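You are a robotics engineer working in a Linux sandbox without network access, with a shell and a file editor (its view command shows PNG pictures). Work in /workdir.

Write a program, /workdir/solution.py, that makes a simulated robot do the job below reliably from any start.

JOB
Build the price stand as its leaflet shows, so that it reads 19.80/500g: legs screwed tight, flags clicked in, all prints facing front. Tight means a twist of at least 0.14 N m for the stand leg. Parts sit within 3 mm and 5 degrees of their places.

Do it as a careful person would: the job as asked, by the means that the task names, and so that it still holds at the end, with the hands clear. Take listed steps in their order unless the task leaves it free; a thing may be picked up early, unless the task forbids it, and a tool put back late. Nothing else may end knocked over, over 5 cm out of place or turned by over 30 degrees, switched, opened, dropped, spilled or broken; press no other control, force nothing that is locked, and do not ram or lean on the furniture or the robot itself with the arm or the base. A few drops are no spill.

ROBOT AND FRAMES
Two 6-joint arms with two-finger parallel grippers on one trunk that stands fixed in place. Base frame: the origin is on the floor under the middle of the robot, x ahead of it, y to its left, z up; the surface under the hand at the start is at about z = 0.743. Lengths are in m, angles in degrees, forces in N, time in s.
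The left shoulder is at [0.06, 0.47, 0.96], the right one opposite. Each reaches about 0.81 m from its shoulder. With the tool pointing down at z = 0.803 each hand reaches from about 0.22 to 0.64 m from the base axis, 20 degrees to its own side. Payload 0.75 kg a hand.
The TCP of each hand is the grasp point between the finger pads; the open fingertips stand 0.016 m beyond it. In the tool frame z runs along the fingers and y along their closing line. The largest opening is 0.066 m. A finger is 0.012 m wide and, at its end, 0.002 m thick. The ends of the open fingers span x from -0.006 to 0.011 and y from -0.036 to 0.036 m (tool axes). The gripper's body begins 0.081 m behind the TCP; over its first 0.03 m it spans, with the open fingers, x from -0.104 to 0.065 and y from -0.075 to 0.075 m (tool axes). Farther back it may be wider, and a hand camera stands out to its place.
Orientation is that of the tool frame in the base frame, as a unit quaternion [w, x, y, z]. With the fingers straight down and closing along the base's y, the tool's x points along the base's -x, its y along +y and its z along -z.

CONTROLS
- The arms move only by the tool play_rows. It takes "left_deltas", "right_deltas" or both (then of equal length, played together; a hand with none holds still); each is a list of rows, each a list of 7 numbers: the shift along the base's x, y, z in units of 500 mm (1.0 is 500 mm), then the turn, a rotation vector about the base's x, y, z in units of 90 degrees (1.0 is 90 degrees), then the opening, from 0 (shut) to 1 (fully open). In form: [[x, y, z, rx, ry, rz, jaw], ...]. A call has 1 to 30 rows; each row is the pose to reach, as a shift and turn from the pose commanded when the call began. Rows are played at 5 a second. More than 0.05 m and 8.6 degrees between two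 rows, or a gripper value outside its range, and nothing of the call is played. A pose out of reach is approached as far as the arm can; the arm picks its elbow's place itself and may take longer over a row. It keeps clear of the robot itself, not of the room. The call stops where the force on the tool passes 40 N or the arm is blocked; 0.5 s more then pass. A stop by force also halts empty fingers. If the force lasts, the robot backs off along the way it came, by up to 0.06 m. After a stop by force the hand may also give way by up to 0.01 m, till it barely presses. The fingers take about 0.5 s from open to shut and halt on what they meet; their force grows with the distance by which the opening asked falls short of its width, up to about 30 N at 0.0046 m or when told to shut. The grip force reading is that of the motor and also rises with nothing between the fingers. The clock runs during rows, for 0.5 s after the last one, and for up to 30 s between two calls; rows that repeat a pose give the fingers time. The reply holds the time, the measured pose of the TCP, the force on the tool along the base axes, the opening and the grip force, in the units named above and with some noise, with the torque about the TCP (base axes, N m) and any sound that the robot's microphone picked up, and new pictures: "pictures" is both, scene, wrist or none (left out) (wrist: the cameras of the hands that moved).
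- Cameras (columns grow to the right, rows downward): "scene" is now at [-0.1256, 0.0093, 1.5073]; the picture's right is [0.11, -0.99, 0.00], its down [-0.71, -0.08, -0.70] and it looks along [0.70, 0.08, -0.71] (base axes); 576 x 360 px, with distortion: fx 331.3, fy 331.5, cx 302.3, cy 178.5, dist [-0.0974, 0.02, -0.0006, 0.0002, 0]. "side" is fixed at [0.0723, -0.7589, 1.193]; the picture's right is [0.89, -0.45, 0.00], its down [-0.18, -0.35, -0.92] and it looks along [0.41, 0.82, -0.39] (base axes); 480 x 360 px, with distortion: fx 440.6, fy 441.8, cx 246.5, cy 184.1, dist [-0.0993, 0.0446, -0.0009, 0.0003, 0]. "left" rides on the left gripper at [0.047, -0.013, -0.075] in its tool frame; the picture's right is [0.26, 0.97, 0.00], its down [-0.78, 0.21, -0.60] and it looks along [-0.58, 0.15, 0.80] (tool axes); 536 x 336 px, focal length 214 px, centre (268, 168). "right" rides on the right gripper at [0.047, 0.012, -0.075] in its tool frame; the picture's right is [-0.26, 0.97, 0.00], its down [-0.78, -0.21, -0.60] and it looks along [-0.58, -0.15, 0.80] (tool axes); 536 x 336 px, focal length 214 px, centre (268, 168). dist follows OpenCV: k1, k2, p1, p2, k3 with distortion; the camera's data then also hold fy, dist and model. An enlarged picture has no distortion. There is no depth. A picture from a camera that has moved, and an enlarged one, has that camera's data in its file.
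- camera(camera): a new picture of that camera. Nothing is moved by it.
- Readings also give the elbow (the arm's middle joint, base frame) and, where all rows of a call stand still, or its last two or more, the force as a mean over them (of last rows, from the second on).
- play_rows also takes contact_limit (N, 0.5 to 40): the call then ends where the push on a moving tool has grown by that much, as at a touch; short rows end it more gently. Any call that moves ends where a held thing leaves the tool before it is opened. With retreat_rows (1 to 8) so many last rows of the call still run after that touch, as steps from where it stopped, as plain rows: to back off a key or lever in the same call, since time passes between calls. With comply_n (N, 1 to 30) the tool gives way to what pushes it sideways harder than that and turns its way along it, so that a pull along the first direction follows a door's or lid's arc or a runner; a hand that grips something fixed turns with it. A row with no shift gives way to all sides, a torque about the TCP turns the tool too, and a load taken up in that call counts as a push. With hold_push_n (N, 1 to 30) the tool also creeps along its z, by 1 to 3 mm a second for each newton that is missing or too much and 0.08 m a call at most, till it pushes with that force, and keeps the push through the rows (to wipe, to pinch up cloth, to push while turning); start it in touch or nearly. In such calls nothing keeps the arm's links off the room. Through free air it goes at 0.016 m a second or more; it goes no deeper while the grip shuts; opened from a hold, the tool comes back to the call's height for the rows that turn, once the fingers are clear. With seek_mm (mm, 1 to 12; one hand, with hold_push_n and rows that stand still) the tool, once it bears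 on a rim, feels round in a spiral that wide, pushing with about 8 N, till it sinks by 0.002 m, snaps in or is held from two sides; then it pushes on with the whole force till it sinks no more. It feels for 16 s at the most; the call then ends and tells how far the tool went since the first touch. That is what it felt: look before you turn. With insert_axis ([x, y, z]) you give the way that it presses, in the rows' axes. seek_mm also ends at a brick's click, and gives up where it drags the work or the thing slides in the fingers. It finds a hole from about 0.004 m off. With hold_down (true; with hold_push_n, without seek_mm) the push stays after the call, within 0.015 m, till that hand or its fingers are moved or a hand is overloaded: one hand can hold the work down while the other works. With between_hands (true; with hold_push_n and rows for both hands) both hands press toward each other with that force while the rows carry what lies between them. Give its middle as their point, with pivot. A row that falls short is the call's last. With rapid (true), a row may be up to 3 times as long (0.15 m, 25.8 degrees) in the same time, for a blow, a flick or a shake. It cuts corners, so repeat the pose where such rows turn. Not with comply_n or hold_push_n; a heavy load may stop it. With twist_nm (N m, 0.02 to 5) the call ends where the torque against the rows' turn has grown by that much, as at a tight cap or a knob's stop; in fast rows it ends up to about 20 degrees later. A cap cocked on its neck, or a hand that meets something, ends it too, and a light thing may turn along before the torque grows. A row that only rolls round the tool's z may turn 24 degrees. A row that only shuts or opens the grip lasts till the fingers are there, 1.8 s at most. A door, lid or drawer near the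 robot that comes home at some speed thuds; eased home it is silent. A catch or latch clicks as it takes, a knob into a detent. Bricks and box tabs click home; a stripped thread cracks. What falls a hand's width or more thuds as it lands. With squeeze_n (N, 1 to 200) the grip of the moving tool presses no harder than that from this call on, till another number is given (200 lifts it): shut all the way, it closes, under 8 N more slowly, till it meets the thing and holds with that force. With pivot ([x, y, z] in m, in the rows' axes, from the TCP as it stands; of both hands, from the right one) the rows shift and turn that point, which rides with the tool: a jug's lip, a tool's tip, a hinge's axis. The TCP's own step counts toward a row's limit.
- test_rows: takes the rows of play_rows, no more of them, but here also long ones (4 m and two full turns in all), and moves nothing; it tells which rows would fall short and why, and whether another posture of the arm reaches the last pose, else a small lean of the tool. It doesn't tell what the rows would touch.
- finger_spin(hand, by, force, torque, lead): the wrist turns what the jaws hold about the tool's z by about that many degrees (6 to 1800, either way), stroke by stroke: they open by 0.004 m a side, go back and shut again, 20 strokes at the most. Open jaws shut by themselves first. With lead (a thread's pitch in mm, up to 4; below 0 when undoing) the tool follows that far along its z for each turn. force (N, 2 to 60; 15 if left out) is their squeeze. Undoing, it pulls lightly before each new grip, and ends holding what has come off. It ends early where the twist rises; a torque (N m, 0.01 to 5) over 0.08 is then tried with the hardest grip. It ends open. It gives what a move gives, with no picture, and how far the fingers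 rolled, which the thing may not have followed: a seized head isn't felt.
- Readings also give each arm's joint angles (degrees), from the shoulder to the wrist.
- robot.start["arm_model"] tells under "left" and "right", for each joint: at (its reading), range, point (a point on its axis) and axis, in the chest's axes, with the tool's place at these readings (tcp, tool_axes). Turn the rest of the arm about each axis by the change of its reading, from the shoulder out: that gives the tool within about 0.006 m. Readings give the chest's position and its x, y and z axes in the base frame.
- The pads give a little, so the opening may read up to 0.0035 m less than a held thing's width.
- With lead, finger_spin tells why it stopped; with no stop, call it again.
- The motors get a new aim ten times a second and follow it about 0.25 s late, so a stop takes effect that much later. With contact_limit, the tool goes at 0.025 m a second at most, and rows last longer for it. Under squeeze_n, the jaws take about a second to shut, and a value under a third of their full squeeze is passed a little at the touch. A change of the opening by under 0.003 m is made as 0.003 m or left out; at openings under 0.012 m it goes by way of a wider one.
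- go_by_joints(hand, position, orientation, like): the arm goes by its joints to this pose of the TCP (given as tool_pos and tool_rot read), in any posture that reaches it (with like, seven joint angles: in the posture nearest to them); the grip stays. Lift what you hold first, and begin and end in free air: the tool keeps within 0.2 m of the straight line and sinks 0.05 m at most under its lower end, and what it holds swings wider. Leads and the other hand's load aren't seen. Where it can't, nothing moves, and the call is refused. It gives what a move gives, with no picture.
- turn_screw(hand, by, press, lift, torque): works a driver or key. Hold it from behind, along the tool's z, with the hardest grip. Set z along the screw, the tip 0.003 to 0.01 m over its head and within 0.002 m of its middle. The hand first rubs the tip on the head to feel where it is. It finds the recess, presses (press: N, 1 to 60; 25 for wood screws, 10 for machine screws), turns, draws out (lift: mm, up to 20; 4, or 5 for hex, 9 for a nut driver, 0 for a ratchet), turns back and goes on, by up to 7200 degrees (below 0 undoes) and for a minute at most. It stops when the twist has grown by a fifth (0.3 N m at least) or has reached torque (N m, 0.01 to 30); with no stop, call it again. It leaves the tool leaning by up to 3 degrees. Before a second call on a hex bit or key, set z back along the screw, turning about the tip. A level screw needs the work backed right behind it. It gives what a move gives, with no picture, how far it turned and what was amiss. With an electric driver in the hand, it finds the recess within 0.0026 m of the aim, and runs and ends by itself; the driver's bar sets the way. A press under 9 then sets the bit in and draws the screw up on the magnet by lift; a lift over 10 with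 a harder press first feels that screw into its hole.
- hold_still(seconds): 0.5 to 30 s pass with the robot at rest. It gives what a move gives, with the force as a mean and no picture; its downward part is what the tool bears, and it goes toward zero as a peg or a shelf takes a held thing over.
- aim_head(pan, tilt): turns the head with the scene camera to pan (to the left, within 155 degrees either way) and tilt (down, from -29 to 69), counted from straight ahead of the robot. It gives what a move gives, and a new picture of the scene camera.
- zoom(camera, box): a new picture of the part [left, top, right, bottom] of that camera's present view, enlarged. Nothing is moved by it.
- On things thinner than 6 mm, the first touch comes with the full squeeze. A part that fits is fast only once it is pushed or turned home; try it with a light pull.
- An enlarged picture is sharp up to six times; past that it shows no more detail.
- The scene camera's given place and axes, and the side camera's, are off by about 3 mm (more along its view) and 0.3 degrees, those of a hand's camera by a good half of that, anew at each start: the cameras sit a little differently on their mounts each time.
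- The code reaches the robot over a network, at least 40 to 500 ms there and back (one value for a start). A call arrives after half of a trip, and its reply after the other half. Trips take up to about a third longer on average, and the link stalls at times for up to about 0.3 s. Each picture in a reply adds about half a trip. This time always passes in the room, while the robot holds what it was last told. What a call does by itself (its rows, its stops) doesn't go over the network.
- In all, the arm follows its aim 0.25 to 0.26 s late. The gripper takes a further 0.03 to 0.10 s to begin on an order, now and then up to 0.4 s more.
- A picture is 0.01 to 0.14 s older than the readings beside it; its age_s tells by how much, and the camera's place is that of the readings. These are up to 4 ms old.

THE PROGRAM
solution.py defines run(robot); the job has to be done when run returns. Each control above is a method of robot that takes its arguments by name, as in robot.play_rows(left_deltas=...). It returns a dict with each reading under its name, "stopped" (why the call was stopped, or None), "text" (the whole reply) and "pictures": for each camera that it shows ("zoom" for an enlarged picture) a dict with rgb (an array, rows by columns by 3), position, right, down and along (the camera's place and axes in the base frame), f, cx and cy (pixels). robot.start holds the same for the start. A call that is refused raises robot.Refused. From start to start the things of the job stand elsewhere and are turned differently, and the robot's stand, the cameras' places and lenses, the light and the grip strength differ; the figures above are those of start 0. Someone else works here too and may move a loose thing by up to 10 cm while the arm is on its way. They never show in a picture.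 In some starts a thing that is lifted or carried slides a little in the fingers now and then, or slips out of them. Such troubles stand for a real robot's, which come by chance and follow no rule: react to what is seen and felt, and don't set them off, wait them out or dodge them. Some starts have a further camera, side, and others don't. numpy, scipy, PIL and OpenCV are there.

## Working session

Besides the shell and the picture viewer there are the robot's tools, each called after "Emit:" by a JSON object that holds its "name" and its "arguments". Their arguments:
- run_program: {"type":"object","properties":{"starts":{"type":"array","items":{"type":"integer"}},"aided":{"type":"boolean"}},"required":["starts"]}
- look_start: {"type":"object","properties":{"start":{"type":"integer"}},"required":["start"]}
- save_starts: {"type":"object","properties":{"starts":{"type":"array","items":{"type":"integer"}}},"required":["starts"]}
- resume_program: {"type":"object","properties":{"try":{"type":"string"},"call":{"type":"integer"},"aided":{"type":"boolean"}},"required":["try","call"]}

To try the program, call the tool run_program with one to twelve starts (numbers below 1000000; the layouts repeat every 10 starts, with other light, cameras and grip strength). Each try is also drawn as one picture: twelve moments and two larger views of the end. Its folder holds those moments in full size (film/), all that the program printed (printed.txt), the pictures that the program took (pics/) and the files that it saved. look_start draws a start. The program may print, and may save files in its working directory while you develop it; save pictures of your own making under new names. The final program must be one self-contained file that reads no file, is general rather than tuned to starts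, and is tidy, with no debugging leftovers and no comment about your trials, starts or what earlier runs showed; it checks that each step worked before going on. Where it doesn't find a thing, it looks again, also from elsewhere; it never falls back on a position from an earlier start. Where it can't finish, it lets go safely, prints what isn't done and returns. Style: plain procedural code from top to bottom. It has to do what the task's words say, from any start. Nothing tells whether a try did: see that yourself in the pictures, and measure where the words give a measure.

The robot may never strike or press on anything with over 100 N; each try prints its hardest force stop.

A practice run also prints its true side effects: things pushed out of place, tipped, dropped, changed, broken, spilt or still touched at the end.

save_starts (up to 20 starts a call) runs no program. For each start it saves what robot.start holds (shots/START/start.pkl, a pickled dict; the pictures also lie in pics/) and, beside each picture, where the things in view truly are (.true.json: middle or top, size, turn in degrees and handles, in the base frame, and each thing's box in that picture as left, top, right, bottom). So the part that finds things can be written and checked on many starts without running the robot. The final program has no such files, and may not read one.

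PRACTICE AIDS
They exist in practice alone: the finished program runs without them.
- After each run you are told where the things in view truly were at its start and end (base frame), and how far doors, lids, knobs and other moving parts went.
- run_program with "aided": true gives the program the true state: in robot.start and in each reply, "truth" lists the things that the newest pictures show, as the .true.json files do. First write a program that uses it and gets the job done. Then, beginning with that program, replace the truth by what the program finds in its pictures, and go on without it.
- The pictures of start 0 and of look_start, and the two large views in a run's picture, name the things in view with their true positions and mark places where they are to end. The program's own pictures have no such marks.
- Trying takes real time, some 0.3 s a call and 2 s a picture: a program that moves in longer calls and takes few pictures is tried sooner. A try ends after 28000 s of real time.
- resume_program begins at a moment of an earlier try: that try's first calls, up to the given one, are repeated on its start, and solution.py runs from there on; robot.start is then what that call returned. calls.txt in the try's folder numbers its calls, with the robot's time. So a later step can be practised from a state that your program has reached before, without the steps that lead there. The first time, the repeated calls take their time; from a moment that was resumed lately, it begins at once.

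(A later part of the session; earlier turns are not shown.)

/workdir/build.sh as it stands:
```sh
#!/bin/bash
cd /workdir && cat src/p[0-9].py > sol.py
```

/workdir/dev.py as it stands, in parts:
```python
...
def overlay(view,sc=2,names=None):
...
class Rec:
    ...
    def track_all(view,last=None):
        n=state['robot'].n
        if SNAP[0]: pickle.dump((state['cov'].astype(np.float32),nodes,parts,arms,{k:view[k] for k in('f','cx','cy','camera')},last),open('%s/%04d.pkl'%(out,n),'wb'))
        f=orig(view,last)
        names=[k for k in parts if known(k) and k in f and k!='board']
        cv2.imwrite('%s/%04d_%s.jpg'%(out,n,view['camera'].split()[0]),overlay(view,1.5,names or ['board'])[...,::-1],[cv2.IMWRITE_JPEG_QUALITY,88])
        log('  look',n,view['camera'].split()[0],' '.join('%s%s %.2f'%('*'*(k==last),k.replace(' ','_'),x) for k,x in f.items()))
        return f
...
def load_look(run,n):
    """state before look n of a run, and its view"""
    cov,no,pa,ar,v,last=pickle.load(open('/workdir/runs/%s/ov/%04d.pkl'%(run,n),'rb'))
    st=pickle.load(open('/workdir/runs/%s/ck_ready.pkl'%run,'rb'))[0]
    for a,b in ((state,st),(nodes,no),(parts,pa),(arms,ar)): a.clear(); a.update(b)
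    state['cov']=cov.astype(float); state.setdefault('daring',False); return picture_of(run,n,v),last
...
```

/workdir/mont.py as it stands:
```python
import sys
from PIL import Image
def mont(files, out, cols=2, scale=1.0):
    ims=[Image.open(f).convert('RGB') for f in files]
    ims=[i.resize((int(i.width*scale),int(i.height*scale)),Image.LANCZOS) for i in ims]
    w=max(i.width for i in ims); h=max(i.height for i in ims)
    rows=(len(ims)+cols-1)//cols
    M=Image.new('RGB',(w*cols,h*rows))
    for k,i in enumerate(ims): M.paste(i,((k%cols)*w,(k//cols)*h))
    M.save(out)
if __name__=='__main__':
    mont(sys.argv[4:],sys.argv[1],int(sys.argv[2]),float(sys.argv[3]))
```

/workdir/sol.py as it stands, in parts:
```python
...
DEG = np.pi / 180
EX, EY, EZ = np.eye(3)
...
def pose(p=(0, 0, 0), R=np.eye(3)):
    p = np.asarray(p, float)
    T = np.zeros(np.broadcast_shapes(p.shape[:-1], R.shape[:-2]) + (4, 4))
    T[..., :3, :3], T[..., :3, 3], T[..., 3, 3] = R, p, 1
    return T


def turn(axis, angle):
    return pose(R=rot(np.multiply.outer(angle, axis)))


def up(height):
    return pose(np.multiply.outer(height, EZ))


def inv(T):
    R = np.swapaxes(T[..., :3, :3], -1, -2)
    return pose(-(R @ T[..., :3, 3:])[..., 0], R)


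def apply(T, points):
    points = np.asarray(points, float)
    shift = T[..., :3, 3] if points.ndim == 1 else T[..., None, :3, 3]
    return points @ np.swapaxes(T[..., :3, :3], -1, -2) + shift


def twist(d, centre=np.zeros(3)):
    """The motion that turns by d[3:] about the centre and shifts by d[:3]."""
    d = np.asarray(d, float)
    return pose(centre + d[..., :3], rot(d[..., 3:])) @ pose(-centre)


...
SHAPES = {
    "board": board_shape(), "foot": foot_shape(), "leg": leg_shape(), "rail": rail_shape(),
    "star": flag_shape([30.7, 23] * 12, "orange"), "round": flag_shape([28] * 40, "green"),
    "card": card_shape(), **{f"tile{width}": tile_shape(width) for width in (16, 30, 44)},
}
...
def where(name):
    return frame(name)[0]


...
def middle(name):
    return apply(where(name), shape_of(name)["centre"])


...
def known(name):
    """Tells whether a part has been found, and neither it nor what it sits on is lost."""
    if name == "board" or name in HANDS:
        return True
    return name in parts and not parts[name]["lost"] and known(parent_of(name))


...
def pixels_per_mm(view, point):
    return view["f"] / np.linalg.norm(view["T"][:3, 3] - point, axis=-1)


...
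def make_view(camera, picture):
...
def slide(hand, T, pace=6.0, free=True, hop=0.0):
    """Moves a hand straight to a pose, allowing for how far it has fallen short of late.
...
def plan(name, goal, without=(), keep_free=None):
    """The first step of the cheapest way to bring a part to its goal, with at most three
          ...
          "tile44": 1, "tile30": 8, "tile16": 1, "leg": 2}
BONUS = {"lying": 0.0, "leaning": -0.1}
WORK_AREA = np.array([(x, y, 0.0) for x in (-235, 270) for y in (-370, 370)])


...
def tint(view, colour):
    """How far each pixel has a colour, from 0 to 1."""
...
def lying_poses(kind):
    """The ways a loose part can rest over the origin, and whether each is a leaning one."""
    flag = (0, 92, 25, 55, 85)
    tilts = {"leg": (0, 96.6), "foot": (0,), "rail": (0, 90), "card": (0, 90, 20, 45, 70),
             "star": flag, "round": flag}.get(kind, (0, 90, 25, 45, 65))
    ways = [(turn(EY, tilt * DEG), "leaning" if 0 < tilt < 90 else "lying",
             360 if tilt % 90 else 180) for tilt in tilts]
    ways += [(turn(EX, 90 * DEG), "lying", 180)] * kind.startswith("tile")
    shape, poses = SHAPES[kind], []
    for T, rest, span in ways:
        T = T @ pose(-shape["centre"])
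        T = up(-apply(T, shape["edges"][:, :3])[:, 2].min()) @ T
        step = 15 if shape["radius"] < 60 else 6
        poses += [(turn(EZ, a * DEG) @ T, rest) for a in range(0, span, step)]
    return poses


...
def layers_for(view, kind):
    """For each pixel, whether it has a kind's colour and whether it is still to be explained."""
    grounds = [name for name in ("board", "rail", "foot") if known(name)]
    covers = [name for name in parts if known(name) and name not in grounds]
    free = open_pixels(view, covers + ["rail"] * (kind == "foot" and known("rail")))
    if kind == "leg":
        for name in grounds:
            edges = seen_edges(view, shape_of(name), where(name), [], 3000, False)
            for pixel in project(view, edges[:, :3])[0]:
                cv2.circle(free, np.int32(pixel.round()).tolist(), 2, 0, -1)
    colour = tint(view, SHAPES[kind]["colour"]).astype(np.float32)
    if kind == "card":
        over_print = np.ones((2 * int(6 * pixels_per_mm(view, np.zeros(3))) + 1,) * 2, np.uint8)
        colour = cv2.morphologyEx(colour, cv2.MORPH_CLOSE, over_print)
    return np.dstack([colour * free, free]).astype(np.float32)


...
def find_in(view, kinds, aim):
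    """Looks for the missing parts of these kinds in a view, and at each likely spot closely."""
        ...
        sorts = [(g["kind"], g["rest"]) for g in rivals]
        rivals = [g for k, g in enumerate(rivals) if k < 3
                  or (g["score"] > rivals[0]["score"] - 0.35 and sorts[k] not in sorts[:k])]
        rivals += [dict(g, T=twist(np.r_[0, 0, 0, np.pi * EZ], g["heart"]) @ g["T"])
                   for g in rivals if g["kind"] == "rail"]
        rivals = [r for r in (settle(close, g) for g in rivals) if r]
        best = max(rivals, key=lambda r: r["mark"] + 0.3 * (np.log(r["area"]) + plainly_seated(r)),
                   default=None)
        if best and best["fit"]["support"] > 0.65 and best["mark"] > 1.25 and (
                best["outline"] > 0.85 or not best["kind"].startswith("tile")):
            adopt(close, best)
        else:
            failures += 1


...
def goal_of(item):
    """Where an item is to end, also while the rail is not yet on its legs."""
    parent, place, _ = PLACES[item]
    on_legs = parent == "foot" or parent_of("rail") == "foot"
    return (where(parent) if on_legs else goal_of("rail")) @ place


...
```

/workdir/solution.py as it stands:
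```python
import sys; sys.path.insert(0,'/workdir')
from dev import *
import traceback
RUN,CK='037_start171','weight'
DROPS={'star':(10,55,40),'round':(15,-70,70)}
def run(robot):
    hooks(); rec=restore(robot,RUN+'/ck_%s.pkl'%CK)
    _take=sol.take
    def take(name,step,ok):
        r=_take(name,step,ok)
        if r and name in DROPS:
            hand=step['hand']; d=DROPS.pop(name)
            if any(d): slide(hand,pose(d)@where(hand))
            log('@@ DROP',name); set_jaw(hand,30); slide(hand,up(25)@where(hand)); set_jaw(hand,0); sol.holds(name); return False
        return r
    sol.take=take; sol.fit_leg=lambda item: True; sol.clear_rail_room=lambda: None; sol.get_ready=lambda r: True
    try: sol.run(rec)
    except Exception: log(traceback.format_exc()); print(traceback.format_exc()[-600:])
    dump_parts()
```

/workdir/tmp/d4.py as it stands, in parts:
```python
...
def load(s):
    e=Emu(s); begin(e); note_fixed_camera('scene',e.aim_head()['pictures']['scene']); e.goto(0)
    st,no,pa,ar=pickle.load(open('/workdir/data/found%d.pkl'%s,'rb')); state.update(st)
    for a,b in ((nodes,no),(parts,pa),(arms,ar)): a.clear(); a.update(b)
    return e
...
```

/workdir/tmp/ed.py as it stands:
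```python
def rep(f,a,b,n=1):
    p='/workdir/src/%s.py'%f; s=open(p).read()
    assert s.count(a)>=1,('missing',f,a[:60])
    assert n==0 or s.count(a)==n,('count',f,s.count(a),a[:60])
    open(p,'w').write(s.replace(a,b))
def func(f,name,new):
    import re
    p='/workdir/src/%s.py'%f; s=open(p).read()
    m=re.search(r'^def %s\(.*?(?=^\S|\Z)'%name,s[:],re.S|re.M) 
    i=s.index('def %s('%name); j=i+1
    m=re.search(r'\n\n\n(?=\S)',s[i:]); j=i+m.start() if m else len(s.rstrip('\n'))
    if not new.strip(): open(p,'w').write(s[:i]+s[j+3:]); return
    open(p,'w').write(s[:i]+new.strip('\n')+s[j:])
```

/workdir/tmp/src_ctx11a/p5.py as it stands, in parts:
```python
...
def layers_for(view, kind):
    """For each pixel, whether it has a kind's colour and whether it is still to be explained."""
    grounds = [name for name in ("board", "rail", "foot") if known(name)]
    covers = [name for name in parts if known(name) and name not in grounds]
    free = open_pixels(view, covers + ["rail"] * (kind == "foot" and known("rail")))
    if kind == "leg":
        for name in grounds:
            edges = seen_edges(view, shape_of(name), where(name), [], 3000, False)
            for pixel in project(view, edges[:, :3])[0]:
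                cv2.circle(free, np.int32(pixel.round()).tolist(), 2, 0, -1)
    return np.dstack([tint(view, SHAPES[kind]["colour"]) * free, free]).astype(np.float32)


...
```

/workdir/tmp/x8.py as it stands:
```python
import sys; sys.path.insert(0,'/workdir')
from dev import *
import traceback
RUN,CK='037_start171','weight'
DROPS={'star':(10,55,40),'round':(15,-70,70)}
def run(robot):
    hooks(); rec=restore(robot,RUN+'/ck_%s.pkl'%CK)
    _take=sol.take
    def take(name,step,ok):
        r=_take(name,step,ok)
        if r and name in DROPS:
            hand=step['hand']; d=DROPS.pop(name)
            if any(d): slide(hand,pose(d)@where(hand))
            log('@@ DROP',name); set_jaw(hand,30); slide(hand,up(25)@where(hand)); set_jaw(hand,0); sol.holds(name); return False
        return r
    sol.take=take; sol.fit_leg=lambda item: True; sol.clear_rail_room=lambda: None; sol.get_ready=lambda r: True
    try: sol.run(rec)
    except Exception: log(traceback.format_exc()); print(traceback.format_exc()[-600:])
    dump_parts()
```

```bash
cd /workdir && cd tmp && python3 - <<'EOF'
from ed import *
rep('p5','''    colour = tint(view, SHAPES[kind]["colour"]).astype(np.float32)
    if kind == "card":
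        over_print = np.ones((2 * int(6 * pixels_per_mm(view, np.zeros(3))) + 1,) * 2, np.uint8)
        colour = cv2.morphologyEx(colour, cv2.MORPH_CLOSE, over_print)
    return np.dstack([colour * free, free]).astype(np.float32)
''','''    return np.dstack([tint(view, SHAPES[kind]["colour"]) * free, free]).astype(np.float32)
''')
rep('p5','''BONUS = {"lying": 0.0, "leaning": -0.1}
''','''BONUS = {"lying": 0.0, "leaning": -0.1}
LEAST_MARK = {"card": 1.15, "star": 1.42, "round": 1.42}
''')
rep('p5','''        if best and best["fit"]["support"] > 0.65 and best["mark"] > 1.25 and (
                best["outline"] > 0.85 or not best["kind"].startswith("tile")):
''','''        if (best and best["fit"]["support"] > 0.65 and best["mark"] > LEAST_MARK.get(kind, 1.25)
                and (best["outline"] > 0.85 or not best["kind"].startswith("tile"))):
''')
EOF
cd .. && ./build.sh && sed -i "s/^DROPS=.*/DROPS={'star':(25,50,0),'round':(20,-60,0)}/" tmp/x8.py && python3 - <<'EOF'
s=open('/workdir/tmp/x8.py').read()
s=s.replace("            if any(d): slide(hand,pose(d)@where(hand))\n","            if any(d): slide(hand,pose(d)@where(hand))\n            slide(hand,twist(np.radians(np.r_[0,0,0,TILT[name]]),where(hand)[:3,3])@up(-20)@where(hand))\n")
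s=s.replace("def run(robot):","TILT={'star':(-8,0,0),'round':(8,-3,0)}\ndef run(robot):")
open('/workdir/tmp/x8.py','w').write(s)
EOF
cp tmp/x8.py solution.py
```

```text
(no output)
```

Emit:
{"name": "resume_program", "arguments": {"try": "037_start171", "call": 783}}

```text
start 171: the program ran to its end; ended at 1563 s after 277 calls; force stops 0; side effects: none; picture: runs/041_start171/film.png
truly, at the start (base frame, m): tile rail middle [0.535, -0.01, 0.768], turned -90.0 degrees; yuan tile middle [0.414, -0.189, 0.779], turned 123.0 degrees; number one tile middle [0.659, 0.212, 0.748], turned -84.0 degrees; number nine tile middle [0.527, -0.188, 0.779], turned -118.0 degrees; point tile middle [0.571, -0.235, 0.78], turned -90.0 degrees; number eight tile middle [0.471, 0.267, 0.771], turned -22.0 degrees; number zero tile middle [0.308, -0.139, 0.779], turned -67.0 degrees; weight tile middle [0.455, 0.215, 0.78], turned -90.0 degrees; red name card middle [0.595, -0.01, 0.814], turned -90.0 degrees; stand leg middle [0.359, 0.123, 0.762], turned -84.0 degrees; stand leg middle [0.369, -0.157, 0.762], turned -70.0 degrees; orange star flag middle [0.33, 0.05, 0.832], turned -90.0 degrees; green round flag middle [0.33, -0.07, 0.831], turned -90.0 degrees; number three tile middle [0.397, 0.215, 0.78], turned -90.0 degrees; number five tile middle [0.339, -0.235, 0.78], turned -90.0 degrees; stand foot middle [0.43, -0.01, 0.763], turned -90.0 degrees
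truly, at the end (base frame, m): tile rail middle [0.43, -0.01, 0.83], turned -90.0 degrees; yuan tile middle [0.421, 0.092, 0.861], turned -90.0 degrees; number one tile middle [0.421, 0.059, 0.861], turned -90.0 degrees; number nine tile middle [0.421, 0.025, 0.861], turned -89.0 degrees; point tile middle [0.421, -0.003, 0.861], turned -90.0 degrees; number eight tile middle [0.422, -0.03, 0.861], turned -90.0 degrees; number zero tile middle [0.422, -0.063, 0.861], turned -90.0 degrees; weight tile middle [0.422, -0.105, 0.861], turned -90.0 degrees; red name card middle [0.441, -0.009, 0.895], turned -90.0 degrees; stand leg middle [0.43, 0.071, 0.795], turned 29.0 degrees; stand leg middle [0.43, -0.089, 0.795], turned -95.0 degrees; orange star flag middle [0.356, 0.153, 0.779], turned -90.0 degrees; green round flag middle [0.33, -0.07, 0.831], turned -90.0 degrees; clear divider middle [0.39, -0.436, 0.79], turned 0.0 degrees; clear divider middle [0.39, -0.398, 0.79], turned 0.0 degrees; clear divider middle [0.39, -0.474, 0.79], turned 0.0 degrees
```

```bash
cd /workdir && awk '/@@ DROP/,/XXXX/' runs/041_start171/log.txt | grep -v "^  look\|^  move\|^   part" | cut -c1-150 | head -12; n=$(grep -A8 '@@ DROP' runs/041_start171/log.txt | grep -m1 look | awk '{print $2}'); ls runs/041_start171/pics | sort -n | grep png | awk -F_ '$1>915 && $1<935' | tr '\n' ' '; python3 mont.py tmp/m.png 3 0.8 $(ls runs/041_start171/pics/*.png | sort | awk -F'pics/' '{split($2,a,"_"); if (a[1]>917 && a[1]<940) print $0}' | head -6)
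```

```text
@@ DROP star
## 862 t=1177 lose star
## 862 t=1177 survey
## 895 survey -> None cpu 8
## 895 t=1253 survey
### 900 t=1257 adopt {kind=star rest=leaning mark=1.51}
## 900 survey -> None cpu 2
## 900 t=1257 plan star [-24.9 136.3  97.9  -0.   -0.4   0.1]
## 900 plan -> {hand=left tool=[-171.3  118.6  128.1  117.8   96.9   25.8] width=5 cost=0.21 target=[-24.9 136.3  97.9  -0.   -0.4   0.1] final=True} 
## 900 t=1257 grip star {hand=left tool=[-171.3  118.6  128.1  117.8   96.9   25.8] width=5 cost=0.21 target=[-24.9 136.3  97.9  -0.   -0.4   0.1] fin
### 904 t=1263 lose star
## 905 grip -> False cpu 1
922_zoom.png 923_zoom.png 924_zoom.png 925_zoom.png 926_zoom.png 927_zoom.png 929_zoom.png 930_zoom.png 931_zoom.png 
```

View /workdir/tmp/m.png

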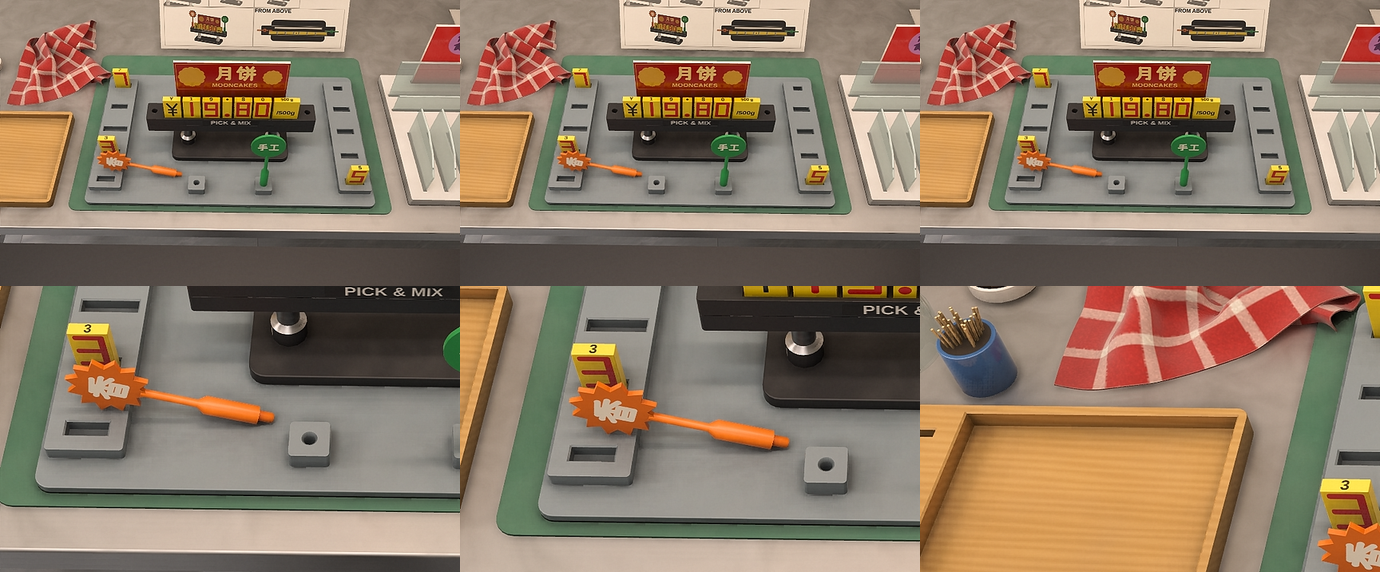

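```bash
cd /workdir && cd tmp && python3 - <<'EOF'
from ed import *
rep('p5','''    ways += [(turn(EX, 90 * DEG), "lying", 180)] * kind.startswith("tile")
''','''    ways += [(turn(EX, 90 * DEG), "lying", 180)] * kind.startswith("tile")
    ways += [(turn(EX, tilt * DEG), "leaning", 360) for tilt in (25, 55, 75) if tilts is flag]
''')
EOF
cd .. && ls runs/041_start171/ov | grep pkl | awk '$1>"0860"' | head -3 && cat > tmp/q10.py <<'EOF'
import sys,shutil; sys.path.insert(0,'/workdir')
from dev import *
run,n,kind,k=sys.argv[1],int(sys.argv[2]),sys.argv[3],sys.argv[4]
shutil.copy('/workdir/runs/037_start171/ck_ready.pkl','/workdir/runs/%s/'%run)
v,_=load_look(run,n); sol.track_all(v)
f='/workdir/runs/%s/pics/%s_zoom.'%(run,k); j=json.load(open(f+'json'))
close=make_view('scene',dict(f=j['f'],cx=j['cx'],cy=j['cy'],camera='scene',rgb=cv2.imread(f+'png')[...,::-1].copy()))
sol.snap=lambda cam,box: close
_s=sol.settle
def settle(view,g):
    r=_s(view,g); print('  try',g['rest'],'%.2f'%g['score'],g['T'][:3,3],g['T'][:3,2],g['T'][:3,0],r and 's%.2f o%.2f m%.2f'%(r['fit']['support'],r['outline'],r['mark'])); return r
sol.settle=settle
t=time.time(); sol.find_in(v,[kind],WORK_AREA.mean(0)); print('%.1fs'%(time.time()-t))
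if known(kind):
    print(where(kind)); print(middle(kind), apply(where('base'),middle(kind)) ,apply(inv(where('base')),middle(kind)))
    cv2.imwrite('/workdir/tmp/m.png',overlay(close,1.5,[kind])[...,::-1])
    print({k:(v if k!='square' else '') for k,v in (sol.plan(kind,sol.goal_of(kind)) or {}).items()})
EOF
./py tmp/q10.py 041_start171 $(ls runs/041_start171/ov | grep pkl | awk '$1>"0862"' | head -1 | cut -c1-4 | sed 's/^0//') star 925
```

```text
0866.pkl
0871.pkl
0876.pkl
  try leaning 0.53 [-85.22 160.47   9.72] [-0.48 -0.66  0.57] [-0.34 -0.46 -0.82] None
  try leaning 0.47 [-85.22 160.47   9.74] [-0.48 -0.66  0.57] [ 0.81 -0.59  0.  ] None
  try leaning 0.45 [-117.06   79.48   12.34] [-0.42  0.04  0.91] [-0.9   0.09 -0.42] s0.70 o0.88 m1.04
  try leaning 0.72 [-117.51   90.54   12.34] [-0.41  0.09  0.91] [-0.89  0.19 -0.42] s0.84 o1.35 m1.42
  try leaning 0.60 [-87.83 156.94   9.74] [-0.55 -0.61  0.57] [ 0.74 -0.67  0.  ] None
  try leaning 0.57 [-77.1  202.67   7.04] [-0.39 -0.88  0.26] [ 0.91 -0.41  0.  ] None
  try lying 0.48 [-68.67 207.11   6.98] [-0.31 -0.95 -0.03] [ 0.01  0.03 -1.  ] None
1.8s
```

```bash
cd /workdir && ls && wc -l src/*.py && cat build.sh && diff <(cat tmp/solution_run032.py) sol.py
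```

```text
__pycache__
ba.py
build.sh
data
dev.py
emu.py
ex.py
fing.py
fing2.py
fitgeo.py
fric.py
grip.py
kcal.py
kcal2.py
kin.py
mont.py
pics
py
rect.py
runs
shots
sol.py
solution.py
src
start0
tmp
vis.py
   362 src/p1.py
   620 src/p2.py
   286 src/p3.py
   197 src/p4.py
   439 src/p5.py
   529 src/p6.py
   256 src/p7.py
  2689 total
#!/bin/bash
cd /workdir && cat src/p[0-9].py > sol.py
1472a1473
> LEAST_MARK = {"card": 1.15, "star": 1.42, "round": 1.42}
1550,1551c1551,1553
<     tilts = {"leg": (0, 96.6), "foot": (0,), "rail": (0, 90), "card": (90, 70, 45),
<              "star": (92,), "round": (92,)}.get(kind, (0, 90, 25, 45, 65))
---
>     flag = (0, 92, 25, 55, 85)
>     tilts = {"leg": (0, 96.6), "foot": (0,), "rail": (0, 90), "card": (0, 90, 20, 45, 70),
>              "star": flag, "round": flag}.get(kind, (0, 90, 25, 45, 65))
1554a1557
>     ways += [(turn(EX, tilt * DEG), "leaning", 360) for tilt in (25, 55, 75) if tilts is flag]
1716,1717c1719,1720
<         if best and best["fit"]["support"] > 0.65 and best["mark"] > 1.25 and (
<                 best["outline"] > 0.85 or not best["kind"].startswith("tile")):
---
>         if (best and best["fit"]["support"] > 0.65 and best["mark"] > LEAST_MARK.get(kind, 1.25)
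>                 and (best["outline"] > 0.85 or not best["kind"].startswith("tile"))):
2370c2373
<             if (state["snaps"] < 2 or force < 20) and state["knocks"] < knocks + 2:
---
>             if (state["snaps"] < 2 or force < 20) and state["knocks"] < knocks + 3:
```

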